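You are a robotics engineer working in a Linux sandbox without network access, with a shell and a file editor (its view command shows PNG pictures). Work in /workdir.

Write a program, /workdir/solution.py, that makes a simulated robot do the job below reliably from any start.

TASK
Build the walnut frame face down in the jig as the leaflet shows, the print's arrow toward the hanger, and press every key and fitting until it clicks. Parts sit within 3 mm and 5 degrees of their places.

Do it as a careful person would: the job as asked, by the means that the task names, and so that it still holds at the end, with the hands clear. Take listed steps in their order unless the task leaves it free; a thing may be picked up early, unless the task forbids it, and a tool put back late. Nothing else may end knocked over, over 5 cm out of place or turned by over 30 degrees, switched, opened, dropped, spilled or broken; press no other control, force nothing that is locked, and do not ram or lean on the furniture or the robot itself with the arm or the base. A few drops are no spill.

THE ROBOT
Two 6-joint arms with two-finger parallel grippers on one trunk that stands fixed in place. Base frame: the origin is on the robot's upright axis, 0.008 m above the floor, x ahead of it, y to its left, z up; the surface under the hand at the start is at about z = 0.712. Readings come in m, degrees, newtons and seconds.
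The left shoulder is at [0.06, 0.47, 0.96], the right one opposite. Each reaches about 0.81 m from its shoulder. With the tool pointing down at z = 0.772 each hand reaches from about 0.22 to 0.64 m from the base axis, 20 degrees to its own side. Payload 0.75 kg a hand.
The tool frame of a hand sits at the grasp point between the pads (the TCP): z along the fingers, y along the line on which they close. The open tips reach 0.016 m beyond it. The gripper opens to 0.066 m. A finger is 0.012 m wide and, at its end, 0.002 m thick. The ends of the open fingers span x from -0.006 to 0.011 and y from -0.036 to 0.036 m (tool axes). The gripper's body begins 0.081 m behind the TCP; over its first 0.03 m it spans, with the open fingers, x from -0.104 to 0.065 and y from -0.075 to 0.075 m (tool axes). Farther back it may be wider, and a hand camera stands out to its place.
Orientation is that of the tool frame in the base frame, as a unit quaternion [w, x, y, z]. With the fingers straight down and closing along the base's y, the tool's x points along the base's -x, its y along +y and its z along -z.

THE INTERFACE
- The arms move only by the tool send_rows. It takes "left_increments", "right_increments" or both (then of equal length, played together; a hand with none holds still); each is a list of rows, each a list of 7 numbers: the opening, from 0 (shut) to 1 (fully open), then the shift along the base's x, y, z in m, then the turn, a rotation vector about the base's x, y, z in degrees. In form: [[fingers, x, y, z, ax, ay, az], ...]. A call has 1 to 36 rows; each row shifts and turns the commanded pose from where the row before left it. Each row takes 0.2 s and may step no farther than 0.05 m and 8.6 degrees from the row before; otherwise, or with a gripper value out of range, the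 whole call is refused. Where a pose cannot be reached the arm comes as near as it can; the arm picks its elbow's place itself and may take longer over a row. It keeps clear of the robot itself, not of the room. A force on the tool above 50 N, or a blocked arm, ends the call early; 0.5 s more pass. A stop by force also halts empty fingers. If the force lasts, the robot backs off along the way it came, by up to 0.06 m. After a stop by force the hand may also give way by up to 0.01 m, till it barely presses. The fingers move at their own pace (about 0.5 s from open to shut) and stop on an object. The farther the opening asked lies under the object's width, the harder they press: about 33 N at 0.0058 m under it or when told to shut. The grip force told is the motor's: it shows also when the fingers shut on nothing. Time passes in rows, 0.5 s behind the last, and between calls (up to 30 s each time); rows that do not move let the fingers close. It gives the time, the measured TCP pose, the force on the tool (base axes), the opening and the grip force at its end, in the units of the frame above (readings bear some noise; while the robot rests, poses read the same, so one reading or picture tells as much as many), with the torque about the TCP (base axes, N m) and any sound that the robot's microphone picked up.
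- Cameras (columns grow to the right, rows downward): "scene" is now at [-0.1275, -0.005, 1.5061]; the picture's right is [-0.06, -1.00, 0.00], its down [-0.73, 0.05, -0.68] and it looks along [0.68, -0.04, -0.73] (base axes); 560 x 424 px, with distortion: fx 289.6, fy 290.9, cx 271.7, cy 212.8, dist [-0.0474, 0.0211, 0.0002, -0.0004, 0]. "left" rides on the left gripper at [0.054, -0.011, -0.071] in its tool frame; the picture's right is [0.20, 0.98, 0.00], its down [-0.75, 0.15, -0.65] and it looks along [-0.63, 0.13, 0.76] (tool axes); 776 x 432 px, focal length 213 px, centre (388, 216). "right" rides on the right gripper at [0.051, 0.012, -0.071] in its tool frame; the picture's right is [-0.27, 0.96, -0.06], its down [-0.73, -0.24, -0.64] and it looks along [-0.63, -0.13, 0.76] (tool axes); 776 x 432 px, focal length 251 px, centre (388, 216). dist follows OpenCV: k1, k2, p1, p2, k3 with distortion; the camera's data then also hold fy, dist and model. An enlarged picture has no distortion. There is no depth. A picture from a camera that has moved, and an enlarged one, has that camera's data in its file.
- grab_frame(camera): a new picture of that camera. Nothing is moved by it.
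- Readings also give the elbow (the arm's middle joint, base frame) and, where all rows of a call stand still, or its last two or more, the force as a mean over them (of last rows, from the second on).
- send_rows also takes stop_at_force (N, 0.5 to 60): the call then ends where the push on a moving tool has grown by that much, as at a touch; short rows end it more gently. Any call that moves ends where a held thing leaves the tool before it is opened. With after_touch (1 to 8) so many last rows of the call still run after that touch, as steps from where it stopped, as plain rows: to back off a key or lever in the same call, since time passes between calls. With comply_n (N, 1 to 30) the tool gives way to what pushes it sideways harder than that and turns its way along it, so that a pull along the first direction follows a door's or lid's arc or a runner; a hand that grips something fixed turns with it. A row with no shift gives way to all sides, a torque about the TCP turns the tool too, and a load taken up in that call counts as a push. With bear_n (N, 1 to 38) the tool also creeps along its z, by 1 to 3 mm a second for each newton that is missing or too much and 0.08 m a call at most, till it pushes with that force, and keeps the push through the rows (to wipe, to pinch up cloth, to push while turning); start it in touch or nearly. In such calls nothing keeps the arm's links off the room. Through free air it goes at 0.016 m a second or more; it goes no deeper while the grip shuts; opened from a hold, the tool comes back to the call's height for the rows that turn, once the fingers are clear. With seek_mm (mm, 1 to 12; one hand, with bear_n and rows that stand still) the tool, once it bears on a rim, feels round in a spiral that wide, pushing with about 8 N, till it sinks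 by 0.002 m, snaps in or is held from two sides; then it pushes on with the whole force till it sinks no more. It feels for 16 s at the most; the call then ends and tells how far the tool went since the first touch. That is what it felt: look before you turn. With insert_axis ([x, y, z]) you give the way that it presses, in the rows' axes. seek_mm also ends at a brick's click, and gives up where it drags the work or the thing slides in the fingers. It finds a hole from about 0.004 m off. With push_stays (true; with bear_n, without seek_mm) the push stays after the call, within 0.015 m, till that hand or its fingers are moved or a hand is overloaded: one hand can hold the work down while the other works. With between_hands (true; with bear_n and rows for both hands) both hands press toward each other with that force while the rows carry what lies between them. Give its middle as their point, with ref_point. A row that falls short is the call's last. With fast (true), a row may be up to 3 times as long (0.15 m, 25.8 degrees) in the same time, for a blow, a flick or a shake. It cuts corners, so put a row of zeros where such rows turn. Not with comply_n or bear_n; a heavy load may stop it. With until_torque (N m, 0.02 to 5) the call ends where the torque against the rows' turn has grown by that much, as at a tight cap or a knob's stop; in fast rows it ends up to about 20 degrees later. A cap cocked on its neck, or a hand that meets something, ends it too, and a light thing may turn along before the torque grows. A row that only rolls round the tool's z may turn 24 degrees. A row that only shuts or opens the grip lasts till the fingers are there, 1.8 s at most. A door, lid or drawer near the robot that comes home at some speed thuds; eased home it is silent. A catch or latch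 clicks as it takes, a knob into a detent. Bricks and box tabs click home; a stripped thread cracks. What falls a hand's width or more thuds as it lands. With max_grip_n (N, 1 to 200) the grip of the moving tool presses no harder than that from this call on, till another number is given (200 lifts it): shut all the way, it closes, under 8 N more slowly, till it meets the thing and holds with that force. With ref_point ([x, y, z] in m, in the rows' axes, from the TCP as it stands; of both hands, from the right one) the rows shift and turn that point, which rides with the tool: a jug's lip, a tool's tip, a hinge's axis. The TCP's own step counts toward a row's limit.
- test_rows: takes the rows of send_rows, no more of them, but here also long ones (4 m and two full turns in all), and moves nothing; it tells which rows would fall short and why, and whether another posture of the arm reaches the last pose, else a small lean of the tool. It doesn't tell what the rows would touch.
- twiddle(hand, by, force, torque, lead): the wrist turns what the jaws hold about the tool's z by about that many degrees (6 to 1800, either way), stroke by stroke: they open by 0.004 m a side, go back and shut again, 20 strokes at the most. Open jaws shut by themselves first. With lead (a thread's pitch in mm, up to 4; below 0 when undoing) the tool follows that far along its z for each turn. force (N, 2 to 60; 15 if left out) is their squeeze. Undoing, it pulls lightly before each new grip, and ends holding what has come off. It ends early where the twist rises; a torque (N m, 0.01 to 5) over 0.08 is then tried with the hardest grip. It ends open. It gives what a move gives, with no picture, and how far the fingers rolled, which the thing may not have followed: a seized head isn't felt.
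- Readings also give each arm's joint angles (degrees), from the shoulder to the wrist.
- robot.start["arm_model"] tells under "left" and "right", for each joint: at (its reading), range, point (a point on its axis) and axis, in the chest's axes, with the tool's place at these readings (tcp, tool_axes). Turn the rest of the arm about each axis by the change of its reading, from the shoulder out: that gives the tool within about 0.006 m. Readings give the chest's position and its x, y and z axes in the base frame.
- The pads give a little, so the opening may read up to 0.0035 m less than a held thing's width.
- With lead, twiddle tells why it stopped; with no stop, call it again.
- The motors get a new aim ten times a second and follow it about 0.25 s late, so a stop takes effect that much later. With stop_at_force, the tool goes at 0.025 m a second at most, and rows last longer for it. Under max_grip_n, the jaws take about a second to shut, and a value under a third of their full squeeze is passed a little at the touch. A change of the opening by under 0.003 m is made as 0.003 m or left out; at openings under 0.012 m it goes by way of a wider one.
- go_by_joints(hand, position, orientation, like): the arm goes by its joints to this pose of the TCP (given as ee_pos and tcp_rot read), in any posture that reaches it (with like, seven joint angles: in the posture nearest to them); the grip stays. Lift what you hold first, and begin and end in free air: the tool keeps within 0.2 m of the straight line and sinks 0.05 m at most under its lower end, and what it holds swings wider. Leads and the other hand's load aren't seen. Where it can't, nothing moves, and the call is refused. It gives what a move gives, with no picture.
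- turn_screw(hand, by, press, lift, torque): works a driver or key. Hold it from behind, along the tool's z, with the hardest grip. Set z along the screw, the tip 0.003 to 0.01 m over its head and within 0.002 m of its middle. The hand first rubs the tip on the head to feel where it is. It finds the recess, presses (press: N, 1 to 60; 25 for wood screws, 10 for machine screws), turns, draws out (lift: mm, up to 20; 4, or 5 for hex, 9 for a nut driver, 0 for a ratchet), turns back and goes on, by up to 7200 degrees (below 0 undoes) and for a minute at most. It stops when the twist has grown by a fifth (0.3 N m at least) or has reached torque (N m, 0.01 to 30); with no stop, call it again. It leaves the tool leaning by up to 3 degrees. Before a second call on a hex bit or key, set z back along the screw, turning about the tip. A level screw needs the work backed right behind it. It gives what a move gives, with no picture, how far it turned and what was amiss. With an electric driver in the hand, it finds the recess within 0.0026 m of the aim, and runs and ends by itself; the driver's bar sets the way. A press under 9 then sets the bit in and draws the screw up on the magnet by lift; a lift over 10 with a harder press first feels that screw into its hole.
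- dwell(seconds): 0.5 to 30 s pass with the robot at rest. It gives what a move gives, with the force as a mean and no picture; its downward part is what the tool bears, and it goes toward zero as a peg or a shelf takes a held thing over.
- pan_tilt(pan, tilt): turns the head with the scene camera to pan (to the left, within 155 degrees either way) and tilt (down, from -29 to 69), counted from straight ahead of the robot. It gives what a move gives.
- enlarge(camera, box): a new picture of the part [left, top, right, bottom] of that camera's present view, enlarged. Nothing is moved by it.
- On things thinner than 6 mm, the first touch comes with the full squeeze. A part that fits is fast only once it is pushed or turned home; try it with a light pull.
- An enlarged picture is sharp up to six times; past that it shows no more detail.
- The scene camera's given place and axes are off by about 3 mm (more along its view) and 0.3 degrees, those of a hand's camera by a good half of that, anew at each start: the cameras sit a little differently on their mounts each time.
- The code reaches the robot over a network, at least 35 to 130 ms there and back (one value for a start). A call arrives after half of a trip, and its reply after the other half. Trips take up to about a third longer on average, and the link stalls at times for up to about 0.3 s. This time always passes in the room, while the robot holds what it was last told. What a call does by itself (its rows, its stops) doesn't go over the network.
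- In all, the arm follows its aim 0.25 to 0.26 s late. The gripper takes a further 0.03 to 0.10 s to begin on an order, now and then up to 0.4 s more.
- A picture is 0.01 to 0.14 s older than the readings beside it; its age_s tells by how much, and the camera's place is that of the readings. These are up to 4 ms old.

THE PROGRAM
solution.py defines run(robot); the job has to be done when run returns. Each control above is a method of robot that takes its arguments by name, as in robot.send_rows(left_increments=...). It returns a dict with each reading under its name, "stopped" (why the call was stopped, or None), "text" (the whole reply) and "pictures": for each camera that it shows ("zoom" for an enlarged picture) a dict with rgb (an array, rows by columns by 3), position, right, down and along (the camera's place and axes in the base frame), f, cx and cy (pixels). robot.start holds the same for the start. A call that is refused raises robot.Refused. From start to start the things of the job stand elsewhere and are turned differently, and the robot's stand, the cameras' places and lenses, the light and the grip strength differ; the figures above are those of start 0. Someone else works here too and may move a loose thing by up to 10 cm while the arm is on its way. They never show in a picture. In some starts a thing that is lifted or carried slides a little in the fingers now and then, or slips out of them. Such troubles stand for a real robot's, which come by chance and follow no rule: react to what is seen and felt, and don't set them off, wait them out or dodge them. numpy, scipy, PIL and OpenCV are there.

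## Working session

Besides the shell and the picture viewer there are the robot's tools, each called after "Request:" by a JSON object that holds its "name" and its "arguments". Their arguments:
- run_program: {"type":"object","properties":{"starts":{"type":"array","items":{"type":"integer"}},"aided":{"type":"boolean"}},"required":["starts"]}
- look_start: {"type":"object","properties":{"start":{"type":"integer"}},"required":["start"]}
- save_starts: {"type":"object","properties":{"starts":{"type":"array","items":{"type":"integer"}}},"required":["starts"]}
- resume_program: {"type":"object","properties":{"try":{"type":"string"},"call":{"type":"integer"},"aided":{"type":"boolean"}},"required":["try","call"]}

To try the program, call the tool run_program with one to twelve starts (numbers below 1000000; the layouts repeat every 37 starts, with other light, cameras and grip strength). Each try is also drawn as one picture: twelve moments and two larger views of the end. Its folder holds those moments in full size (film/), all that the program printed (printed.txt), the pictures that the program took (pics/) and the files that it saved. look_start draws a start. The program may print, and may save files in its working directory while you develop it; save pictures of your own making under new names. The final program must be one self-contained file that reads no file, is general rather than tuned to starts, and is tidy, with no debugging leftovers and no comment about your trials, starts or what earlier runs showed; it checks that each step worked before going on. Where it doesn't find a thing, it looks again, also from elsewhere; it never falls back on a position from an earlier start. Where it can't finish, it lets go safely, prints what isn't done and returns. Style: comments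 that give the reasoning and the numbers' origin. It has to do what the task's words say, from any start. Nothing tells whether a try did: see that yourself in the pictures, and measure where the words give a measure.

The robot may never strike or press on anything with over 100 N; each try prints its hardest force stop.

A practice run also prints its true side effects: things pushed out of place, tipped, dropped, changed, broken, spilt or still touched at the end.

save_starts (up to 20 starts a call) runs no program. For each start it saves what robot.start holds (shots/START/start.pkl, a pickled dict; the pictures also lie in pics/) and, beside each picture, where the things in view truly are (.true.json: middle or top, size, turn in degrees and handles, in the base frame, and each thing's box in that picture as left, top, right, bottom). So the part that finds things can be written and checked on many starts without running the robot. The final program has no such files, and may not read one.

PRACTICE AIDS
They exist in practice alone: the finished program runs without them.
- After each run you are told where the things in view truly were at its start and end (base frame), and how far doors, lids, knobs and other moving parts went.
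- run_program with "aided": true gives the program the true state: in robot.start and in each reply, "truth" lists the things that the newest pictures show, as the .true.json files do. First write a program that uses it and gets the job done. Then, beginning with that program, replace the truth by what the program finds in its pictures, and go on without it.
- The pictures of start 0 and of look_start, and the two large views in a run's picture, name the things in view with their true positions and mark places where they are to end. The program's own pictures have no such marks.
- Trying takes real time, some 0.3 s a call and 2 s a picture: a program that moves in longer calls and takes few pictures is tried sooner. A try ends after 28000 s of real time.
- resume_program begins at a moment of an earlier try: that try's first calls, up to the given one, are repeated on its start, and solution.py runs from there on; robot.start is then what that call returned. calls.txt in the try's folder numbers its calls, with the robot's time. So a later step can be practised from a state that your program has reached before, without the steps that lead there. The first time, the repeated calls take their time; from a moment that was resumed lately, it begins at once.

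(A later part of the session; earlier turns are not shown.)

Request:
{"name": "run_program", "arguments": {"starts": [201,202,203,204,205,206,207,208,209,210,211,222], "aided": true}}

```text
start 201: the program ran to its end; ended at 1732 s after 991 calls; force stops 0; side effects: none; picture: runs/045_start201/film.png
truly, at the start (base frame, m): long moulding middle [0.43, 0.218, 0.739], turned -173.0 degrees; short moulding middle [0.431, 0.417, 0.739], turned 12.0 degrees; long moulding middle [0.663, 0.419, 0.739], turned -99.0 degrees; short moulding middle [0.488, 0.298, 0.739], turned -5.0 degrees; acrylic pane middle [0.517, -0.268, 0.792], turned -89.0 degrees; window mount middle [0.555, -0.267, 0.792], turned -89.0 degrees; red pickup print middle [0.593, -0.267, 0.792], turned -89.0 degrees; studded backing board middle [0.628, -0.266, 0.792], turned -89.0 degrees; dovetail key middle [0.557, 0.393, 0.73], turned 139.0 degrees; retaining button middle [0.409, -0.208, 0.729], turned 7.0 degrees; dovetail key middle [0.426, -0.165, 0.73], turned 43.0 degrees; retaining button middle [0.339, -0.08, 0.729], turned 3.0 degrees; dovetail key middle [0.378, -0.297, 0.73], turned 45.0 degrees; retaining button middle [0.377, -0.185, 0.729], turned 159.0 degrees; dovetail key middle [0.31, 0.197, 0.73], turned -115.0 degrees; retaining button middle [0.316, -0.15, 0.729], turned -30.0 degrees
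truly, at the end (base frame, m): long moulding middle [0.442, 0.031, 0.756], turned -89.0 degrees; short moulding middle [0.513, -0.061, 0.756], turned 1.0 degrees; long moulding middle [0.582, 0.033, 0.756], turned 91.0 degrees; short moulding middle [0.51, 0.126, 0.756], turned -179.0 degrees; window mount middle [0.512, 0.032, 0.756], turned -89.0 degrees; red pickup print middle [0.512, 0.032, 0.759], turned 91.0 degrees; studded backing board middle [0.511, 0.033, 0.764], turned -89.0 degrees; dovetail key middle [0.583, 0.13, 0.757], turned 91.0 degrees; retaining button middle [0.513, -0.059, 0.769], turned 54.0 degrees; dovetail key middle [0.586, -0.063, 0.757], turned 0.0 degrees; retaining button middle [0.511, 0.124, 0.769], turned 64.0 degrees; dovetail key middle [0.44, -0.065, 0.757], turned -90.0 degrees; retaining button middle [0.444, 0.031, 0.769], turned -81.0 degrees; dovetail key middle [0.438, 0.128, 0.757], turned 2.0 degrees; retaining button middle [0.58, 0.033, 0.769], turned -1.0 degrees; sawtooth hanger middle [0.539, 0.034, 0.768], turned -89.0 degrees

start 202: the program ran to its end; ended at 1338 s after 794 calls; force stops 0; side effects: none; picture: runs/045_start202/film.png
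truly, at the start (base frame, m): long moulding middle [0.42, 0.515, 0.744], turned 1.0 degrees; short moulding middle [0.273, 0.197, 0.744], turned 82.0 degrees; long moulding middle [0.54, 0.405, 0.744], turned -173.0 degrees; short moulding middle [0.461, 0.232, 0.744], turned -3.0 degrees; acrylic pane middle [0.411, -0.233, 0.799], turned -92.0 degrees; window mount middle [0.45, -0.235, 0.799], turned -92.0 degrees; red pickup print middle [0.489, -0.236, 0.799], turned -92.0 degrees; studded backing board middle [0.525, -0.238, 0.799], turned -92.0 degrees; dovetail key middle [0.237, -0.367, 0.735], turned 118.0 degrees; retaining button middle [0.293, 0.308, 0.734], turned 78.0 degrees; retaining button middle [0.245, -0.01, 0.734], turned -17.0 degrees; dovetail key middle [0.427, -0.091, 0.735], turned 1.0 degrees; retaining button middle [0.651, -0.216, 0.734], turned -148.0 degrees; retaining button middle [0.566, 0.455, 0.734], turned -50.0 degrees; sawtooth hanger middle [0.288, -0.319, 0.734], turned 0.0 degrees; wall buffer middle [0.239, -0.138, 0.735], turned -125.0 degrees
truly, at the end (base frame, m): long moulding middle [0.495, 0.064, 0.761], turned 88.0 degrees; short moulding middle [0.426, 0.164, 0.761], turned 178.0 degrees; long moulding middle [0.35, 0.07, 0.761], turned -92.0 degrees; short moulding middle [0.419, -0.03, 0.761], turned -2.0 degrees; acrylic pane middle [0.423, 0.066, 0.759], turned -92.0 degrees; studded backing board middle [0.423, 0.067, 0.77], turned -92.0 degrees; dovetail key middle [0.494, -0.036, 0.763], turned 0.0 degrees; retaining button middle [0.352, 0.07, 0.775], turned -13.0 degrees; dovetail key middle [0.351, 0.169, 0.763], turned 179.0 degrees; retaining button middle [0.493, 0.064, 0.775], turned 71.0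 degrees; dovetail key middle [0.502, 0.164, 0.763], turned 87.0 degrees; retaining button middle [0.419, -0.028, 0.775], turned -172.0 degrees; dovetail key middle [0.343, -0.03, 0.763], turned 87.0 degrees; retaining button middle [0.426, 0.162, 0.775], turned 120.0 degrees; sawtooth hanger middle [0.453, 0.066, 0.774], turned -92.0 degrees; wall buffer middle [0.388, 0.01, 0.775], turned 147.0 degrees

start 203: the program ran to its end; ended at 1368 s after 815 calls; force stops 0; side effects: none; picture: runs/045_start203/film.png
truly, at the start (base frame, m): long moulding middle [0.419, 0.237, 0.728], turned 12.0 degrees; short moulding middle [0.442, 0.37, 0.728], turned -4.0 degrees; long moulding middle [0.449, 0.292, 0.728], turned 12.0 degrees; short moulding middle [0.497, 0.469, 0.728], turned 26.0 degrees; acrylic pane middle [0.422, -0.249, 0.783], turned -91.0 degrees; window mount middle [0.461, -0.249, 0.783], turned -91.0 degrees; red pickup print middle [0.5, -0.25, 0.783], turned -91.0 degrees; studded backing board middle [0.536, -0.25, 0.783], turned -91.0 degrees; dovetail key middle [0.271, -0.237, 0.72], turned -68.0 degrees; retaining button middle [0.378, -0.114, 0.719], turned 11.0 degrees; retaining button middle [0.273, 0.088, 0.719], turned 16.0 degrees; retaining button middle [0.27, 0.516, 0.719], turned -44.0 degrees; retaining button middle [0.386, 0.466, 0.719], turned 163.0 degrees; sawtooth hanger middle [0.289, -0.345, 0.718], turned 153.0 degrees; wall buffer middle [0.271, 0.294, 0.719], turned 44.0 degrees; wall buffer middle [0.39, -0.224, 0.719], turned 148.0 degrees
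truly, at the end (base frame, m): long moulding middle [0.354, 0.052, 0.746], turned -91.0 degrees; short moulding middle [0.428, 0.148, 0.746], turned 179.0 degrees; long moulding middle [0.499, 0.05, 0.746], turned 89.0 degrees; short moulding middle [0.426, -0.046, 0.746], turned -1.0 degrees; acrylic pane middle [0.427, 0.05, 0.743], turned -91.0 degrees; window mount middle [0.426, 0.052, 0.746], turned -90.0 degrees; studded backing board middle [0.426, 0.051, 0.755], turned -91.0 degrees; dovetail key middle [0.501, -0.05, 0.747], turned 180.0 degrees; retaining button middle [0.426, -0.044, 0.76], turned 55.0 degrees; dovetail key middle [0.353, 0.152, 0.747], turned -1.0 degrees; retaining button middle [0.497, 0.05, 0.76], turned 138.0 degrees; dovetail key middle [0.35, -0.047, 0.747], turned -93.0 degrees; retaining button middle [0.428, 0.146, 0.76], turned 133.0 degrees; dovetail key middle [0.503, 0.149, 0.747], turned 87.0 degrees; retaining button middle [0.356, 0.052, 0.76], turned 76.0 degrees; sawtooth hanger middle [0.455, 0.051, 0.759], turned -90.0 degrees

start 204: the program ran to its end; ended at 1354 s after 768 calls; force stops 0; side effects: none; picture: runs/045_start204/film.png
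truly, at the start (base frame, m): long moulding middle [0.639, 0.403, 0.728], turned -164.0 degrees; short moulding middle [0.534, 0.321, 0.728], turned -7.0 degrees; long moulding middle [0.566, 0.254, 0.728], turned -179.0 degrees; short moulding middle [0.482, 0.183, 0.728], turned 180.0 degrees; acrylic pane middle [0.559, -0.313, 0.784], turned -87.0 degrees; window mount middle [0.599, -0.311, 0.784], turned -87.0 degrees; red pickup print middle [0.639, -0.309, 0.784], turned -87.0 degrees; studded backing board middle [0.676, -0.307, 0.785], turned -87.0 degrees; dovetail key middle [0.389, -0.068, 0.719], turned 118.0 degrees; retaining button middle [0.366, -0.206, 0.718], turned -155.0 degrees; dovetail key middle [0.362, -0.006, 0.719], turned 79.0 degrees; retaining button middle [0.36, 0.089, 0.718], turned 43.0 degrees; dovetail key middle [0.376, -0.256, 0.719], turned -171.0 degrees; retaining button middle [0.357, -0.095, 0.718], turned 118.0 degrees; dovetail key middle [0.342, 0.361, 0.719], turned 154.0 degrees; retaining button middle [0.475, -0.238, 0.718], turned -41.0 degrees
truly, at the end (base frame, m): long moulding middle [0.619, -0.01, 0.746], turned 93.0 degrees; short moulding middle [0.55, -0.113, 0.746], turned 3.0 degrees; long moulding middle [0.47, -0.018, 0.746], turned -87.0 degrees; short moulding middle [0.539, 0.085, 0.746], turned -177.0 degrees; acrylic pane middle [0.545, -0.013, 0.744], turned -87.0 degrees; window mount middle [0.545, -0.014, 0.746], turned -87.0 degrees; red pickup print middle [0.545, -0.014, 0.749], turned 93.0 degrees; studded backing board middle [0.544, -0.015, 0.755], turned -87.0 degrees; dovetail key middle [0.627, -0.112, 0.748], turned -179.0 degrees; retaining button middle [0.472, -0.018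, 0.761], turned -108.0 degrees; dovetail key middle [0.462, 0.084, 0.748], turned 6.0 degrees; retaining button middle [0.539, 0.083, 0.761], turned 3.0 degrees; dovetail key middle [0.473, -0.12, 0.748], turned -88.0 degrees; retaining button middle [0.617, -0.01, 0.761], turned 152.0 degrees; dovetail key middle [0.617, 0.092, 0.748], turned -87.0 degrees; retaining button middle [0.55, -0.111, 0.761], turned 56.0 degrees

start 205: the program ran to its end; ended at 1653 s after 869 calls; force stops 0; side effects: none; picture: runs/045_start205/film.png
truly, at the start (base frame, m): long moulding middle [0.466, 0.27, 0.733], turned 5.0 degrees; short moulding middle [0.463, 0.15, 0.733], turned -173.0 degrees; long moulding middle [0.433, 0.202, 0.733], turned 5.0 degrees; short moulding middle [0.409, 0.362, 0.733], turned -139.0 degrees; acrylic pane middle [0.373, -0.353, 0.788], turned -96.0 degrees; window mount middle [0.413, -0.357, 0.788], turned -96.0 degrees; red pickup print middle [0.452, -0.362, 0.788], turned -96.0 degrees; studded backing board middle [0.488, -0.365, 0.788], turned -96.0 degrees; dovetail key middle [0.249, -0.383, 0.724], turned -17.0 degrees; retaining button middle [0.233, -0.341, 0.723], turned -9.0 degrees; retaining button middle [0.246, -0.471, 0.723], turned -31.0 degrees; dovetail key middle [0.345, -0.371, 0.724], turned 41.0 degrees; dovetail key middle [0.303, -0.202, 0.724], turned -153.0 degrees; retaining button middle [0.317, -0.306, 0.723], turned 100.0 degrees; sawtooth hanger middle [0.258, -0.021, 0.723], turned -28.0 degrees; wall buffer middle [0.265, 0.352, 0.724], turned -159.0 degrees
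truly, at the end (base frame, m): long moulding middle [0.479, -0.063, 0.751], turned 84.0 degrees; short moulding middle [0.416, 0.043, 0.751], turned 174.0 degrees; long moulding middle [0.333, -0.047, 0.751], turned -96.0 degrees; short moulding middle [0.395, -0.153, 0.751], turned -6.0 degrees; acrylic pane middle [0.406, -0.054, 0.748], turned -96.0 degrees; window mount middle [0.406, -0.055, 0.751], turned -96.0 degrees; red pickup print middle [0.405, -0.055, 0.754], turned 84.0 degrees; studded backing board middle [0.407, -0.054, 0.759], turned -96.0 degrees; dovetail key middle [0.47, -0.164, 0.752], turned 174.0 degrees; retaining button middle [0.335, -0.048, 0.765], turned -113.0 degrees; dovetail key middle [0.34, 0.053, 0.752], turned 174.0 degrees; retaining button middle [0.395, -0.151, 0.765], turned -38.0 degrees; dovetail key middle [0.319, -0.147, 0.752], turned -96.0 degrees; retaining button middle [0.477, -0.062, 0.765], turned -178.0 degrees; dovetail key middle [0.492, 0.037, 0.752], turned 85.0 degrees; retaining button middle [0.415, 0.041, 0.765], turned -11.0 degrees

start 206: the program ran to its end; ended at 1336 s after 775 calls; force stops 0; side effects: none; picture: runs/045_start206/film.png
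truly, at the start (base frame, m): long moulding middle [0.366, 0.172, 0.739], turned 15.0 degrees; short moulding middle [0.428, 0.247, 0.739], turned 174.0 degrees; long moulding middle [0.612, 0.296, 0.739], turned -15.0 degrees; short moulding middle [0.26, 0.397, 0.739], turned -90.0 degrees; acrylic pane middle [0.43, -0.33, 0.793], turned -89.0 degrees; window mount middle [0.469, -0.33, 0.793], turned -89.0 degrees; red pickup print middle [0.508, -0.329, 0.793], turned -89.0 degrees; studded backing board middle [0.544, -0.329, 0.793], turned -89.0 degrees; retaining button middle [0.336, -0.463, 0.729], turned 45.0 degrees; dovetail key middle [0.263, 0.088, 0.73], turned 125.0 degrees; retaining button middle [0.333, 0.319, 0.729], turned -49.0 degrees; dovetail key middle [0.274, -0.053, 0.73], turned -106.0 degrees; retaining button middle [0.37, -0.399, 0.729], turned -93.0 degrees; dovetail key middle [0.276, -0.353, 0.73], turned 127.0 degrees; sawtooth hanger middle [0.368, -0.235, 0.728], turned 89.0 degrees; wall buffer middle [0.313, -0.225, 0.73], turned -17.0 degrees
truly, at the end (base frame, m): long moulding middle [0.354, -0.032, 0.756], turned -89.0 degrees; short moulding middle [0.425, 0.066, 0.756], turned -179.0 degrees; long moulding middle [0.498, -0.029, 0.756], turned 91.0 degrees; short moulding middle [0.427, -0.127, 0.756], turned 1.0 degrees; window mount middle [0.426, -0.031, 0.756], turned -89.0 degrees; red pickup print middle [0.426, -0.031, 0.759], turned 91.0 degrees; studded backing board middle [0.425, -0.032, 0.765], turned -89.0 degrees; dovetail key middle [0.502, -0.129, 0.757], turned -179.0 degrees; retaining button middle [0.427, -0.125, 0.77], turned 50.0 degrees; dovetail key middle [0.5, 0.07, 0.757], turned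 -90.0 degrees; retaining button middle [0.425, 0.064, 0.77], turned 133.0 degrees; dovetail key middle [0.35, 0.067, 0.757], turned -176.0 degrees; retaining button middle [0.356, -0.032, 0.77], turned 169.0 degrees; dovetail key middle [0.353, -0.131, 0.757], turned 90.0 degrees; retaining button middle [0.496, -0.029, 0.77], turned -143.0 degrees; sawtooth hanger middle [0.454, -0.031, 0.769], turned -89.0 degrees

start 207: the program ran to its end; ended at 1323 s after 781 calls; force stops 0; side effects: none; picture: runs/045_start207/film.png
truly, at the start (base frame, m): long moulding middle [0.426, 0.305, 0.74], turned 0.0 degrees; short moulding middle [0.353, 0.361, 0.74], turned 8.0 degrees; long moulding middle [0.587, 0.376, 0.74], turned -153.0 degrees; short moulding middle [0.339, 0.545, 0.74], turned 63.0 degrees; acrylic pane middle [0.459, -0.172, 0.793], turned -84.0 degrees; window mount middle [0.496, -0.168, 0.793], turned -84.0 degrees; red pickup print middle [0.534, -0.164, 0.793], turned -84.0 degrees; studded backing board middle [0.568, -0.16, 0.793], turned -84.0 degrees; dovetail key middle [0.277, 0.031, 0.732], turned 36.0 degrees; retaining button middle [0.341, -0.17, 0.731], turned -51.0 degrees; dovetail key middle [0.344, -0.222, 0.732], turned 112.0 degrees; retaining button middle [0.261, 0.096, 0.731], turned 150.0 degrees; dovetail key middle [0.446, 0.563, 0.732], turned -149.0 degrees; retaining button middle [0.514, -0.034, 0.731], turned -38.0 degrees; sawtooth hanger middle [0.479, 0.504, 0.73], turned 30.0 degrees; wall buffer middle [0.408, -0.231, 0.731], turned -30.0 degrees
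truly, at the end (base frame, m): long moulding middle [0.357, 0.119, 0.757], turned -84.0 degrees; short moulding middle [0.416, 0.219, 0.757], turned -174.0 degrees; long moulding middle [0.495, 0.134, 0.757], turned 96.0 degrees; short moulding middle [0.436, 0.034, 0.757], turned 6.0 degrees; acrylic pane middle [0.426, 0.126, 0.754], turned -84.0 degrees; studded backing board middle [0.426, 0.127, 0.765], turned -84.0 degrees; dovetail key middle [0.344, 0.214, 0.758], turned -174.0 degrees; retaining button middle [0.416, 0.217, 0.77], turned 79.0 degrees; dovetail key middle [0.508, 0.039, 0.758], turned -174.0 degrees; retaining button middle [0.436, 0.036, 0.77], turned -1.0 degrees; dovetail key middle [0.365, 0.024, 0.758], turned -84.0 degrees; retaining button middle [0.493, 0.134, 0.77], turned -109.0 degrees; dovetail key middle [0.488, 0.229, 0.758], turned 97.0 degrees; retaining button middle [0.359, 0.119, 0.77], turned -16.0 degrees; sawtooth hanger middle [0.454, 0.13, 0.769], turned -83.0 degrees; wall buffer middle [0.388, 0.18, 0.77], turned -108.0 degrees

start 208: the program ran to its end; ended at 1243 s after 733 calls; force stops 0; side effects: none; picture: runs/045_start208/film.png
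truly, at the start (base frame, m): long moulding middle [0.425, 0.234, 0.743], turned -5.0 degrees; short moulding middle [0.477, 0.304, 0.743], turned 175.0 degrees; long moulding middle [0.416, 0.516, 0.743], turned 177.0 degrees; short moulding middle [0.387, 0.401, 0.743], turned -180.0 degrees; acrylic pane middle [0.393, -0.242, 0.798], turned -96.0 degrees; window mount middle [0.432, -0.246, 0.798], turned -96.0 degrees; red pickup print middle [0.471, -0.25, 0.798], turned -96.0 degrees; studded backing board middle [0.507, -0.254, 0.799], turned -96.0 degrees; dovetail key middle [0.284, -0.288, 0.734], turned -98.0 degrees; retaining button middle [0.329, -0.358, 0.734], turned -74.0 degrees; dovetail key middle [0.329, -0.165, 0.734], turned 42.0 degrees; retaining button middle [0.258, 0.325, 0.734], turned 131.0 degrees; retaining button middle [0.297, -0.136, 0.734], turned -157.0 degrees; dovetail key middle [0.269, 0.04, 0.734], turned 132.0 degrees; sawtooth hanger middle [0.272, 0.087, 0.733], turned -102.0 degrees; wall buffer middle [0.315, 0.197, 0.734], turned -180.0 degrees
truly, at the end (base frame, m): long moulding middle [0.354, 0.064, 0.761], turned -96.0 degrees; short moulding middle [0.437, 0.154, 0.761], turned 174.0 degrees; long moulding middle [0.499, 0.048, 0.761], turned 84.0 degrees; short moulding middle [0.416, -0.041, 0.761], turned -6.0 degrees; red pickup print middle [0.427, 0.056, 0.764], turned 83.0 degrees; studded backing board middle [0.426, 0.058, 0.77], turned -96.0 degrees; dovetail key middle [0.34, -0.035, 0.762], turned 83.0 degrees; retaining button middle [0.416, -0.039, 0.775], turned 116.0 degrees; dovetail key middle [0.513, 0.148, 0.762], turned -97.0 degrees; retaining button middle [0.437, 0.152, 0.775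], turned -58.0 degrees; dovetail key middle [0.491, -0.052, 0.762], turned -8.0 degrees; retaining button middle [0.497, 0.048, 0.775], turned -147.0 degrees; dovetail key middle [0.362, 0.165, 0.762], turned -4.0 degrees; retaining button middle [0.356, 0.064, 0.775], turned -35.0 degrees; sawtooth hanger middle [0.455, 0.055, 0.774], turned -96.0 degrees; wall buffer middle [0.399, 0.12, 0.775], turned -122.0 degrees

start 209: the program ran to its end; ended at 1559 s after 823 calls; force stops 0; side effects: none; picture: runs/045_start209/film.png
truly, at the start (base frame, m): long moulding middle [0.54, 0.277, 0.738], turned -2.0 degrees; short moulding middle [0.532, 0.208, 0.738], turned -8.0 degrees; long moulding middle [0.501, 0.114, 0.738], turned 0.0 degrees; short moulding middle [0.586, 0.37, 0.738], turned -149.0 degrees; acrylic pane middle [0.522, -0.361, 0.795], turned -91.0 degrees; window mount middle [0.562, -0.362, 0.795], turned -91.0 degrees; red pickup print middle [0.603, -0.363, 0.795], turned -91.0 degrees; studded backing board middle [0.641, -0.363, 0.795], turned -91.0 degrees; dovetail key middle [0.67, -0.243, 0.729], turned 59.0 degrees; retaining button middle [0.433, -0.254, 0.728], turned 131.0 degrees; dovetail key middle [0.407, -0.284, 0.729], turned 85.0 degrees; retaining button middle [0.382, -0.398, 0.728], turned 111.0 degrees; dovetail key middle [0.348, 0.214, 0.729], turned 58.0 degrees; retaining button middle [0.355, -0.148, 0.728], turned 90.0 degrees; dovetail key middle [0.327, -0.205, 0.729], turned -117.0 degrees; retaining button middle [0.617, -0.238, 0.728], turned 63.0 degrees
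truly, at the end (base frame, m): long moulding middle [0.605, -0.063, 0.756], turned 89.0 degrees; short moulding middle [0.532, 0.039, 0.756], turned 179.0 degrees; long moulding middle [0.455, -0.06, 0.756], turned -91.0 degrees; short moulding middle [0.528, -0.162, 0.756], turned -1.0 degrees; red pickup print middle [0.53, -0.062, 0.759], turned 89.0 degrees; studded backing board middle [0.529, -0.062, 0.765], turned -91.0 degrees; dovetail key middle [0.45, -0.164, 0.757], turned -91.0 degrees; retaining button middle [0.603, -0.062, 0.771], turned 101.0 degrees; dovetail key middle [0.606, -0.167, 0.757], turned -180.0 degrees; retaining button middle [0.528, -0.16, 0.771], turned -65.0 degrees; dovetail key middle [0.454, 0.044, 0.757], turned 0.0 degrees; retaining button middle [0.532, 0.037, 0.771], turned -151.0 degrees; dovetail key middle [0.61, 0.041, 0.757], turned -88.0 degrees; retaining button middle [0.457, -0.06, 0.771], turned 62.0 degrees; sawtooth hanger middle [0.56, -0.063, 0.77], turned -91.0 degrees; wall buffer middle [0.496, -0.001, 0.771], turned -134.0 degrees

start 210: the program ran to its end; ended at 1380 s after 805 calls; force stops 0; side effects: none; picture: runs/045_start210/film.png
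truly, at the start (base frame, m): long moulding middle [0.469, 0.357, 0.733], turned 8.0 degrees; short moulding middle [0.418, 0.206, 0.733], turned -1.0 degrees; long moulding middle [0.43, 0.286, 0.733], turned 3.0 degrees; short moulding middle [0.472, 0.46, 0.733], turned -10.0 degrees; acrylic pane middle [0.435, -0.283, 0.793], turned -88.0 degrees; window mount middle [0.477, -0.282, 0.793], turned -88.0 degrees; red pickup print middle [0.52, -0.281, 0.793], turned -88.0 degrees; studded backing board middle [0.559, -0.28, 0.793], turned -88.0 degrees; retaining button middle [0.353, -0.409, 0.723], turned 76.0 degrees; dovetail key middle [0.331, -0.196, 0.724], turned 34.0 degrees; retaining button middle [0.259, 0.081, 0.723], turned 105.0 degrees; dovetail key middle [0.279, -0.245, 0.724], turned 70.0 degrees; retaining button middle [0.334, -0.361, 0.723], turned 35.0 degrees; dovetail key middle [0.376, -0.156, 0.724], turned 24.0 degrees; retaining button middle [0.314, 0.355, 0.723], turned 26.0 degrees; sawtooth hanger middle [0.253, 0.202, 0.722], turned -93.0 degrees
truly, at the end (base frame, m): long moulding middle [0.511, 0.019, 0.753], turned 92.0 degrees; short moulding middle [0.428, 0.123, 0.753], turned -178.0 degrees; long moulding middle [0.353, 0.014, 0.753], turned -88.0 degrees; short moulding middle [0.435, -0.089, 0.753], turned 2.0 degrees; studded backing board middle [0.431, 0.018, 0.762], turned -88.0 degrees; dovetail key middle [0.511, 0.128, 0.754], turned -86.0 degrees; retaining button middle [0.435, -0.087, 0.768], turned -120.0 degrees; dovetail key middle [0.517, -0.09, 0.754], turned 2.0 degrees; retaining button middle [0.509, 0.019, 0.768], turned 149.0 degrees; dovetail key middle [0.353, -0.095, 0.754], turned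 -90.0 degrees; retaining button middle [0.355, 0.014, 0.768], turned -68.0 degrees; dovetail key middle [0.346, 0.123, 0.754], turned -175.0 degrees; retaining button middle [0.428, 0.12, 0.768], turned -152.0 degrees; sawtooth hanger middle [0.463, 0.019, 0.767], turned -87.0 degrees; wall buffer middle [0.392, 0.081, 0.768], turned -30.0 degrees; wall buffer middle [0.396, -0.047, 0.768], turned -37.0 degrees

start 211: the program ran to its end; ended at 1286 s after 779 calls; force stops 0; side effects: none; picture: runs/045_start211/film.png
truly, at the start (base frame, m): long moulding middle [0.435, 0.258, 0.735], turned 14.0 degrees; short moulding middle [0.518, 0.435, 0.735], turned 14.0 degrees; long moulding middle [0.439, 0.334, 0.735], turned 0.0 degrees; short moulding middle [0.506, 0.486, 0.735], turned 18.0 degrees; acrylic pane middle [0.423, -0.235, 0.788], turned -96.0 degrees; window mount middle [0.461, -0.239, 0.788], turned -96.0 degrees; red pickup print middle [0.499, -0.243, 0.789], turned -96.0 degrees; studded backing board middle [0.535, -0.246, 0.789], turned -96.0 degrees; dovetail key middle [0.322, 0.014, 0.726], turned -164.0 degrees; retaining button middle [0.29, 0.238, 0.725], turned 26.0 degrees; dovetail key middle [0.277, -0.329, 0.726], turned 78.0 degrees; retaining button middle [0.302, -0.062, 0.725], turned 159.0 degrees; dovetail key middle [0.404, -0.129, 0.726], turned -175.0 degrees; retaining button middle [0.331, -0.283, 0.725], turned -49.0 degrees; dovetail key middle [0.276, -0.24, 0.726], turned 84.0 degrees; retaining button middle [0.31, 0.158, 0.725], turned -140.0 degrees
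truly, at the end (base frame, m): long moulding middle [0.382, 0.07, 0.752], turned -96.0 degrees; short moulding middle [0.462, 0.158, 0.752], turned 174.0 degrees; long moulding middle [0.524, 0.056, 0.752], turned 84.0 degrees; short moulding middle [0.443, -0.032, 0.752], turned -6.0 degrees; studded backing board middle [0.452, 0.062, 0.761], turned -96.0 degrees; dovetail key middle [0.389, 0.168, 0.753], turned -6.0 degrees; retaining button middle [0.462, 0.156, 0.766], turned 19.0 degrees; dovetail key middle [0.516, -0.042, 0.753], turned -8.0 degrees; retaining button middle [0.522, 0.056, 0.766], turned 174.0 degrees; dovetail key middle [0.537, 0.153, 0.753], turned -96.0 degrees; retaining button middle [0.443, -0.03, 0.766], turned 7.0 degrees; dovetail key middle [0.369, -0.027, 0.753], turned -97.0 degrees; retaining button middle [0.383, 0.07, 0.766], turned 125.0 degrees; sawtooth hanger middle [0.481, 0.059, 0.765], turned -96.0 degrees; wall buffer middle [0.425, 0.123, 0.766], turned -41.0 degrees; wall buffer middle [0.414, 0.008, 0.766], turned 108.0 degrees

start 222: the program ran to its end; ended at 1922 s after 1027 calls; force stops 0; side effects: none; picture: runs/045_start222/film.png
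truly, at the start (base frame, m): long moulding middle [0.472, 0.16, 0.728], turned 2.0 degrees; short moulding middle [0.569, 0.224, 0.728], turned -165.0 degrees; long moulding middle [0.466, 0.415, 0.728], turned 16.0 degrees; short moulding middle [0.572, 0.328, 0.728], turned -9.0 degrees; acrylic pane middle [0.489, -0.319, 0.787], turned -88.0 degrees; window mount middle [0.531, -0.318, 0.788], turned -88.0 degrees; red pickup print middle [0.573, -0.316, 0.788], turned -88.0 degrees; studded backing board middle [0.612, -0.315, 0.788], turned -88.0 degrees; retaining button middle [0.438, 0.278, 0.718], turned 17.0 degrees; dovetail key middle [0.386, -0.384, 0.719], turned 7.0 degrees; retaining button middle [0.324, 0.009, 0.718], turned 7.0 degrees; dovetail key middle [0.396, -0.436, 0.719], turned -156.0 degrees; dovetail key middle [0.455, -0.428, 0.719], turned 60.0 degrees; retaining button middle [0.306, 0.068, 0.718], turned 114.0 degrees; sawtooth hanger middle [0.333, -0.232, 0.717], turned 124.0 degrees; wall buffer middle [0.306, 0.159, 0.719], turned -14.0 degrees
truly, at the end (base frame, m): long moulding middle [0.405, -0.022, 0.747], turned -88.0 degrees; short moulding middle [0.48, 0.085, 0.747], turned -178.0 degrees; long moulding middle [0.562, -0.017, 0.747], turned 92.0 degrees; short moulding middle [0.487, -0.124, 0.747], turned 2.0 degrees; studded backing board middle [0.483, -0.02, 0.757], turned -88.0 degrees; dovetail key middle [0.561, 0.091, 0.749], turned -90.0 degrees; retaining button middle [0.48, 0.083, 0.762], turned 94.0 degrees; retaining button middle [0.408, -0.022, 0.762], turned 18.0 degrees; retaining button middle [0.73, -0.294, 0.718], turned 137.0 degrees; retaining button middle [0.559, -0.017, 0.762],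 turned 116.0 degrees; sawtooth hanger middle [0.333, -0.232, 0.717], turned 124.0 degrees; label middle [0.428, 0.569, 0.787], turned -88.0 degrees; label feeder middle [0.471, 0.571, 0.749], turned -88.0 degrees; mailer right inner wall middle [0.375, 0.696, 0.713], turned to -0.0 degrees (shut 90.0, open 0.0); mailer right wall top middle [0.374, 0.728, 0.713], turned to -0.0 degrees (shut 90.0, open 0.0); mailer right front ear middle [0.294, 0.768, 0.713], turned to -0.0 degrees (shut 90.0, open 0.0)
truly, parts that move: mailer right inner wall turns from 90 (shut) to 0 (open) degrees: -0 at the start, -0 to -0 on the way, -0 at the end; mailer right wall top turns from 90 (shut) to 0 (open) degrees: -0 at the start, -0 to -0 on the way, -0 at the end; mailer right front ear turns from 90 (shut) to 0 (open) degrees: -0 at the start, -0 to -0 on the way, -0 at the end
<run_path>.Trouble: no hand can bring the button to its place
```

```bash
cd /workdir; for k in 201 202 203 204 205 206 207 208 209 210 211 222; do echo == $k; grep -E "TROUBLE|ALL DONE|MOVED|LOST" runs/045_start$k/out.txt | cut -c1-130 | uniq -f2; done; grep -E "parts|state saved|found|take button" runs/045_start222/out.txt | tail -14 | cut -c1-200
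```

```text
== 201
[69 288s] TROUBLE a straight move is out of the left arm's reach
[169 527s] TROUBLE a moulding did not go down between the stops
[446 1015s] TROUBLE the pane does not lie flat in the frame
[875 2048s] TROUBLE the buffer did not go into its seat
[936 2140s] TROUBLE a hanger is no longer where it was
[990 2232s] ALL DONE clicks 11
== 202
[209 588s] TROUBLE a straight move is out of the right arm's reach
[793 1733s] ALL DONE clicks 11
== 203
[117 350s] TROUBLE a short is no longer where it was
[814 1809s] ALL DONE clicks 11
== 204
[767 1701s] ALL DONE clicks 11
== 205
[282 750s] TROUBLE the key has shifted in the fingers
[301 792s] TROUBLE a key is no longer where it was
[868 2226s] ALL DONE clicks 11
== 206
[774 1654s] ALL DONE clicks 11
== 207
[780 1641s] ALL DONE clicks 11
== 208
[732 1587s] ALL DONE clicks 11
== 209
[71 319s] TROUBLE a long is no longer where it was
[822 1973s] ALL DONE clicks 11
== 210
[804 1804s] ALL DONE clicks 11
== 211
[113 368s] TROUBLE the left arm was stopped: stopped in row 6 (left hand): the held thing left the tool; the commanded pose is now
[114 369s] LOST short [517.24 420.02 776.29]
[157 479s] TROUBLE the key has shifted in the fingers
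[230 604s] TROUBLE a key is no longer where it was
[778 1676s] ALL DONE clicks 11
== 222
[185 554s] TROUBLE a key is no longer where it was
[536 1258s] TROUBLE the button has shifted in the fingers
[668 1486s] TROUBLE no hand can bring the button to its place
[588 1349s] state saved 588
[588 1349s] take button right (0, 27, 0, 5) [295.  69. 726.]
[615 1395s] state saved 615
[628 1409s] state saved 628
[628 1410s] take button right (0, 10, 0, 5) [313.   9. 726.]
[653 1458s] state saved 653
[668 1486s] state saved 668
[720 1593s] found button []
[771 1696s] found button []
[822 1796s] found button []
[873 1892s] found button []
[924 1987s] found button []
[975 2077s] found button []
[1026 2164s] found button []
```

```bash
cd /workdir && cat src/40_kinematics.py src/50_arm.py
```

```text
# ---------------------------------------------------------------------------------------------
# Kinematics of one arm, from robot.start["arm_model"].
# ---------------------------------------------------------------------------------------------

JOINTS = [0, 1, 3, 4, 5, 6]     # the third of the seven joints that are listed never moves


def cross(a, b):
    return a[..., [1, 2, 0]] * b[..., [2, 0, 1]] - a[..., [2, 0, 1]] * b[..., [1, 2, 0]]


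class Chain:
    def __init__(self, start, side):
        model = start["arm_model"][side]
        chest = pose(np.array(start["chest axes"]).T, start["chest position"])
        self.at = np.radians(model["at"])[JOINTS]
        self.low, self.high = np.radians(model["range"])[JOINTS].T
        self.points = apply(chest, np.array(model["point"])[JOINTS])
        self.axes = unit(np.array(model["axis"])[JOINTS] @ chest[:3, :3].T)
        self.home = chest @ pose(orthonormal(np.array(model["tool_axes"]).T), model["tcp"])

    def bent(self, errors):
        """The chain with its joints' zeros, its foot, its two long links and its tool a little off."""
        other = copy.copy(self)
        stretch = np.zeros((6, 3))
        stretch[2:] += errors[12] * unit(self.points[2] - self.points[1])
        stretch[3:] += errors[13] * unit(self.points[4] - self.points[2])
        foot = nudged(shift(self.points[1]), errors[6:12]) @ shift(-self.points[1])
        other.at = self.at - errors[:6]
        other.points, other.axes = apply(foot, self.points + stretch), self.axes @ foot[:3, :3].T
        other.home = foot @ shift(stretch[5]) @ self.home @ nudged(np.eye(4), errors[14:20])
        return other

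    def links(self, q):
        """The tool's pose, a point on each joint's axis, and these axes."""
        R, t = np.eye(3), np.zeros(3)
        points, axes = np.empty((6, 3)), np.empty((6, 3))
        for i, (point, axis) in enumerate(zip(self.points, self.axes)):
            points[i], axes[i] = R @ point + t, R @ axis
            R = R @ cv2.Rodrigues(axis * (q[i] - self.at[i]))[0]
            t = points[i] - R @ point
        return pose(R, t) @ self.home, points, axes

    def tool(self, q):
        return self.links(q)[0]

    def jacobian(self, q):
        T, points, axes = self.links(q)
        return T, np.r_[cross(axes, T[:3, 3] - points).T, axes.T]

    def solve(self, T, q):
        """The joint angles near q that give the pose T, or None."""
        for _ in range(30):
            now, J = self.jacobian(q)
            error = difference(T, now)
            if np.abs(error).max() < 2e-6:
                return q
            step = np.linalg.solve(J.T @ J + 1e-6 * np.eye(6), J.T @ error)
            q = q + step * min(1, 0.5 / np.abs(step).max())
        return None


# ---------------------------------------------------------------------------------------------
# One arm. Paths are planned by the joints and sent as rows of the commanded pose.
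# ---------------------------------------------------------------------------------------------

WIDEST = 0.066
DOWN = np.diag([-1.0, 1, -1])
TIP = np.array([3.85, 0, 16]) * MM      # the middle of the fingertips' edges, in the tool frame
CORNER = np.array([8.3, 0, 16]) * MM    # the end of these edges that is lower when the tool leans forward


class Trouble(Exception):
    """A step did not work; the message says what was seen or felt."""


# A picture that shows next to nothing leaves a fit with empty or singular arrays.
MISHAPS = (Trouble, ValueError, IndexError, ZeroDivisionError, cv2.error)


class Link:
    """Passes calls to the robot; keeps the newest readings, and the seats that were in work when a click was heard."""

    def __init__(self, robot):
        self.robot, self.readings, self.seat, self.clicked = robot, robot.start, None, []

    def call(self, name, **arguments):
        try:
            reply = getattr(self.robot, name)(**arguments)
        except self.robot.Refused as refusal:
            raise Trouble(f"{name} was refused: {refusal}") from refusal
        if "left_ee_pos" in reply:
            self.readings = reply
        if any(word in str(reply.get("heard")) for word in ("snap", "click")):
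            self.clicked.append(self.seat)
        return reply

    def picture(self, camera, box=None):
        if box is None:
            return self.call("grab_frame", camera=camera)["pictures"][camera]
        return self.call("enlarge", camera=camera, box=[int(round(b)) for b in box])["pictures"]["zoom"]


class Arm:
    # Friction stops each joint short of its command by this much, whichever way it turns, and
    # its load holds it off by the sag. Both were read from the joints in slow moves.
    PLAY = np.radians([0.13, 1.1, 0.32, 0.25, 0.25, 0.25])
    SAG = np.radians([0, 1.5, 0.37, 0, 0, 0])
    STIFFNESS = np.array([4.3, 4.3, 4.3, 2.5, 2.5, 2.5]) / DEG      # N m for each radian held off the command

    def __init__(self, link, bench, side):
        start = link.robot.start
        self.link, self.bench, self.side, self.sign = link, bench, side, 1 if side == "left" else -1
        self.nominal = self.chain = Chain(start, side)      # as the motors tell it, and as it truly is
        self.trim = np.eye(4)                               # what a look has added at this posture
        self.shoulder = self.nominal.points[1]
        self.lens = start["pictures"][side]
        self.mount = inv(read_pose(start, side)) @ camera_pose(self.lens)
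        self.command, self.samples = self.joints - self.SAG, 0
        self.opening = WIDEST
        self.held, self.aim = None, np.eye(4)

    def reading(self, name):
        return np.array(self.link.readings[f"{self.side}_{name}"])

    @property
    def width(self):
        return float(self.reading("grip_width"))

    @property
    def joints(self):
        """The joint readings, refined to agree with the tool's pose, which is told more finely."""
        rough = np.radians(self.reading("joint angles"))[JOINTS]
        fine = self.nominal.solve(read_pose(self.link.readings, self.side), rough)
        return rough if fine is None or np.abs(fine - rough).max() > 1.5 * DEG else fine

    @property
    def pose(self):
        return self.trim @ self.chain.tool(self.joints)

    # ----- planning

    def allowed(self, q):
        """Within the joints' ranges, with elbow and wrist bent enough for rows to steer them."""
        margin = np.radians([5, 2, 21, 8, 8, 4])
        low, high = self.chain.low + margin, self.chain.high - margin
        return q is not None and (q > low).all() and (q < high).all() and q[4] > 12 * DEG

    def reach(self, T):
        """The joint angles, elbow up and wrist bent downward, that put the tool at T, or None."""
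        out = apply(T, -0.2 * EZ) - self.chain.points[1]        # the wrist lies 0.2 m behind the TCP
        if not 0.15 < norm(out[:2]) < norm(out) + 1e-9 < 0.606:
            return None
        azimuth, fold = math.atan2(out[1], out[0]), math.acos(norm(out) / 0.606)
        rise = math.asin(out[2] / norm(out))
        # Upper arm and forearm are equally long; the upper arm rises at 78.8 degrees at reading 0.
        q = np.array([-self.sign * azimuth, 78.8 * DEG - rise - fold, 11.2 * DEG + 2 * fold, 0, 0, 0])
        _, _, axes = self.chain.links(q)
        ahead = -self.sign * axes[3]
        q[4] = math.acos(np.clip(ahead @ T[:3, 2], -1, 1))
        q[3] = math.atan2(cross(axes[4], cross(ahead, T[:3, 2])) @ axes[3], axes[4] @ cross(ahead, T[:3, 2]))
        q[5] = -self.sign * yaw_of(inv(self.chain.tool(q)) @ T)
        q = self.chain.solve(T, q)
        if q is not None:
            q[5] = wrap(q[5])
        return q if self.allowed(q) else None

    def within_reach(self, T):
        """T, drawn in toward the shoulder, or put out from it and from the deck, as far as needed."""
        out = (T[:3, 3] - self.shoulder) * (1, 1, 0)
        way = -unit(out) * (norm(out) > 0.45) + EX * (T[0, 3] < 0.35 or norm(out) <= 0.45)
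        for pull in np.arange(0, 0.3, 0.01):
            q = self.reach(shift(way * pull) @ T)
            if q is not None and self.deck_room(q) > 5 * MM:
                return shift(way * pull) @ T
        raise Trouble(f"a pose is out of the {self.side} arm's reach")

    def room(self, q, skip=()):
        """The room around the hand, its load and the forearm at these joint angles."""
        T, joints, _ = self.chain.links(q)
        movers = [hand_at(T, max(self.opening, self.width))] + ([self.held.at(T @ self.held.T)] if self.held else [])
        return min(self.bench.room(movers, skip), self.forearm_room(joints), self.deck_room(q))

    def deck_room(self, q):
        """The robot judges its distance from the deck by the readings, not by where the hand truly is."""
        return hand_at(self.nominal.tool(q), WIDEST).gap(self.bench.deck)

    def forearm_room(self, joints):
        points = np.linspace(joints[2], joints[4], 12)      # its axis; it is 0.04 m in radius at most
        return min((b.distance(points, 0.07).min() for b in self.bench.bodies), default=0.07) - 0.04

    def line(self, T, q=None, step=0.015):
        """Joint angles along the straight way to T, from q or from where the arm is."""
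        q = self.joints if q is None else q
        start = self.chain.tool(q)
        change = difference(inv(self.trim) @ T, start)
        path = []
        for share in np.linspace(0, 1, 2 + int(max(norm(change[:3]) / step, norm(change[3:]) / (7 * DEG))))[1:]:
            q = self.chain.solve(nudged(start, share * change), q)
            if q is None or (q < self.chain.low).any() or (q > self.chain.high).any():
                raise Trouble(f"a straight move is out of the {self.side} arm's reach")
            path.append(q)
        return path

    def is_clear(self, path, margin):
        for a, b in zip(path, path[1:]):
            count = 2 + int(np.abs(b - a) @ (0.7, 0.7, 0.45, 0.25, 0.25, 0.12) / 0.035)     # lever arms in m
            if any(self.room(q) < margin for q in np.linspace(a, b, count)[1:]):
                return False
        return True

    def route(self, goal):
        """Up, across and down to these joint angles, as low as leaves 2 cm of room on the way across."""
        here = self.joints

        def climb(q, height, pull):
            P = self.chain.tool(q)
            rise = max(0.02, self.bench.table + height - P[2, 3])
            path = [q]
            for up, inward in ((rise / 2, 0), (rise, 0)) + ((rise, pull),) * (pull > 0):
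                way = EZ * up + unit((self.shoulder - P[:3, 3]) * (1, 1, 0)) * inward
                path += self.line(self.within_reach(shift(way) @ P), path[-1], 0.038)
            return path

        # Where the wrist has far to turn, a long load swings low, and the shoulder has to lift it farther.
        for (pull, arch), height in itertools.product(((0, 0), (0.12, 0), (0, 15), (0, 30)), np.arange(0.06, 0.43, 0.04)):
            try:
                up, down = climb(here, height, pull), climb(goal, height, pull)
            except Trouble:
                continue
            for path in (up, down) if arch else ():
                path.append(path[-1] - np.eye(6)[1] * arch * DEG)
            if self.is_clear([up[-1], down[-1]], 0.02) and all(self.is_clear(p, min(0.006, self.room(p[0]) - MM))
                                                               for p in (up, down)):
                return up[1:] + down[::-1]
        raise Trouble(f"the {self.side} arm has no clear way")

    # ----- moving

    def rows(self, commands, step):
        """Rows that take the command through these joint angles, by straight lines in joint space."""
        rows, T = [], self.nominal.tool(self.command)
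        for goal in commands:
            start = self.command
            speed = np.array([self.nominal.jacobian(q)[1] @ (goal - start) for q in np.linspace(start, goal, 5)])
            n = 1 + int(max(norm(speed[:, :3]).max() / step, norm(speed[:, 3:]).max() / (8.2 * DEG)))
            for q in np.linspace(start, goal, n + 1)[1:]:
                T, before = self.nominal.tool(q), T
                change = difference(T, before)
                rows.append([self.opening / WIDEST, *change[:3].tolist(), *(change[3:] / DEG).tolist()])
            self.command = goal
        return rows

    def still(self, count):
        return [[self.opening / WIDEST, 0, 0, 0, 0, 0, 0]] * count

    def send(self, rows, **options):
        for first in range(0, len(rows), 36):
            reply = self.link.call("send_rows", **{self.side + "_increments": rows[first:first + 36]}, **options)
            if reply["stopped"]:
                break
        return reply

    def follow(self, path, push=None, step=0.04):
        """Move the joints through path, leading each by its play so that it comes to rest on the goal.
        With push (N, base axes) the tool is taken to be in touch with something, and bears on it so."""
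        before, command, commands = self.joints, self.command, []
        load = 0 if push is None else self.jacobian(TIP)[:3].T @ push / self.STIFFNESS
        for goal in path:
            # A joint that is within 0.2 mm of its goal is best left well inside its play.
            way = np.sign(goal - before) * (np.abs(goal - before) > np.radians([0.02, 0.02, 0.03, 0.06, 0.06, 0.3]))
            way[1] = way[1] or (0.75 if push is None else 1)
            lead = way * self.PLAY - self.SAG + load
            if np.abs(before + lead - command).max() > DEG:
                commands.append(command + 0.9 * (before + lead - command))      # first take up the play
            command, before = goal + lead, goal
            commands.append(command)
        rows = self.rows(commands, step)
        reply = self.send(rows + self.still(1))
        if reply["stopped"] or any(float(short) > 0.012 for short in re.findall(r"short by ([\d.]+) m", reply["text"])):
            self.command, self.samples = self.joints - self.SAG, 0
            raise Trouble(f"the {self.side} arm was stopped: {reply['stopped'] or 'out of reach'}")
        if push is None:
            # What is missed is partly jitter, and partly stays at this posture: take the mean over the moves.
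            self.samples = 1 if len(rows) > 8 else self.samples + 1
            missed = np.clip(before - self.joints, -4 * DEG, 4 * DEG) * (1, way[1] == 1, 1, 1, 1, 1)
            self.command = self.command - missed / min(self.samples + 0.3, 3)
        return reply

    def travel(self, T, opening=None):
        """Go by a clear way to T, or as near as is in reach. The opening changes once the fingers have risen clear."""
        self.aim, old, new = T, self.opening, self.opening if opening is None else min(opening, WIDEST)
        if new != old and self.room(self.joints) < 0.028:
            self.rise(0.025)
        self.trim, self.opening = np.eye(4), new
        self.follow(self.route(self.reach(self.within_reach(T))))

    def straight(self, T, push=None, step=0.015):
        return self.follow(self.line(T, step=step), push)

    def through(self, poses):
        """Slowly through these poses, in light touch with something."""
        path = [self.joints]
        for T in poses:
            path += self.line(T, path[-1], 0.006)
        self.follow(path[1:], 0 * EZ)

    def jacobian(self, point):
        here, J = self.chain.jacobian(self.joints)
        J[:3] += cross(J[3:].T, here[:3, :3] @ point).T
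        return J

    def miss(self, T, point):
        """How far a point of the tool frame is from where the pose T would put it."""
        return difference(T @ shift(point), self.pose @ shift(point))

    def small_step(self, twist, point):
        """The joints' turns for a small move, which gives up some tilt and height rather than cross the shoulder's play."""
        W = 1 / np.diag(spread(0.2, 0.6, 0.6, 0.25))
        A, b = np.r_[self.jacobian(point) * W[:, None], np.eye(6) / (1.5 * DEG)], np.r_[W * twist, np.zeros(6)]
        step = np.linalg.lstsq(A, b)[0]
        if step[1] < 0 or twist[2] >= 0:
            step = np.insert(np.linalg.lstsq(np.delete(A, 1, 1), b)[0], 1, 0)
        return step

    def lower_to(self, T, point=TIP, within=1.5 * MM, tries=2):
        """Come down on T through free air; returns what is still missed.
        More than 15 N is no friction, but a thing in the way."""
        self.straight(T)
        for _ in range(tries):
            miss = self.miss(T, point)
            if (norm(miss[:2]) < within and miss[2] > -1.5 * MM) or self.reading("force")[2] > 15:
                break
            self.follow([self.joints + self.small_step(miss, point)])
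        return self.miss(T, point)

    def rub(self, offsets, force, point=TIP):
        """Bear down with this force and slide through these level offsets from where the tool is."""
        q = self.joints
        return self.follow([q + self.small_step(np.r_[offset[:2], 0, 0, 0, 0], point) for offset in offsets], -force * EZ)

    def rise(self, height):
        self.straight(self.within_reach(shift(height * EZ) @ self.pose))

    def park(self):
        """Beside the bench, out of the scene camera's view and of the other arm's way."""
        T = pose(tool_axes(self.sign * 30, 0), (0.25, self.sign * 0.58, 1.02))
        if norm(self.pose[:3, 3] - T[:3, 3]) > 0.07:
            self.travel(T, None if self.held else WIDEST)

    def grip(self, opening, **options):
        self.opening = float(np.clip(opening, 0, WIDEST))
        self.send(self.still(3), **options)
        return self.width

    # ----- seeing

    def look(self, at=None, radius=0.03):
        """A picture by the hand's camera: all of its view, or enlarged about a point."""
        box = None
        if at is not None:
            whole = View(self.lens, self.pose, self.mount)
            ring = whole.project(at + radius * np.r_[np.eye(3), -np.eye(3)])
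            half = whole.size * np.clip((np.ptp(ring, axis=0) / whole.size).max(), 0.2, 1) / 2
            middle = np.clip((ring.min(0) + ring.max(0)) / 2, half, whole.size - half)
            box = np.r_[middle - half, middle + half]
        return View(self.link.picture(self.side, box), self.pose, self.mount, self.side)

    def look_sharply(self):
        """All of the hand camera's view, from four enlarged tiles."""
        size = View(self.lens).size
        view = stitched([self.link.picture(self.side, np.r_[corner, np.add(corner, 0.52)] * np.tile(size, 2))
                         for corner in itertools.product((0, 0.48), repeat=2)])
        view.T, view.mount, view.hand = self.pose, self.mount, self.side
        return view

    def riders(self):
        """What moves with the camera and shows in its pictures: the fingers, then any load."""
        return [Body("fingers", finger_shape(self.width), np.eye(4), self.side)] + ([self.held] if self.held else [])


def hand_at(T, opening, oversize=5):
    return Body("hand", hand_shape(round(opening, 3), oversize), T)


def tool_axes(heading, lean, roll=0.0, sway=0.0):
    """Fingers down, leaning so that they point toward heading, swayed to its left and rolled (degrees)."""
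    return rot(EZ * heading * DEG) @ rot(EX * sway * DEG) @ rot(-EY * lean * DEG) @ DOWN @ rot(EZ * roll * DEG)
```

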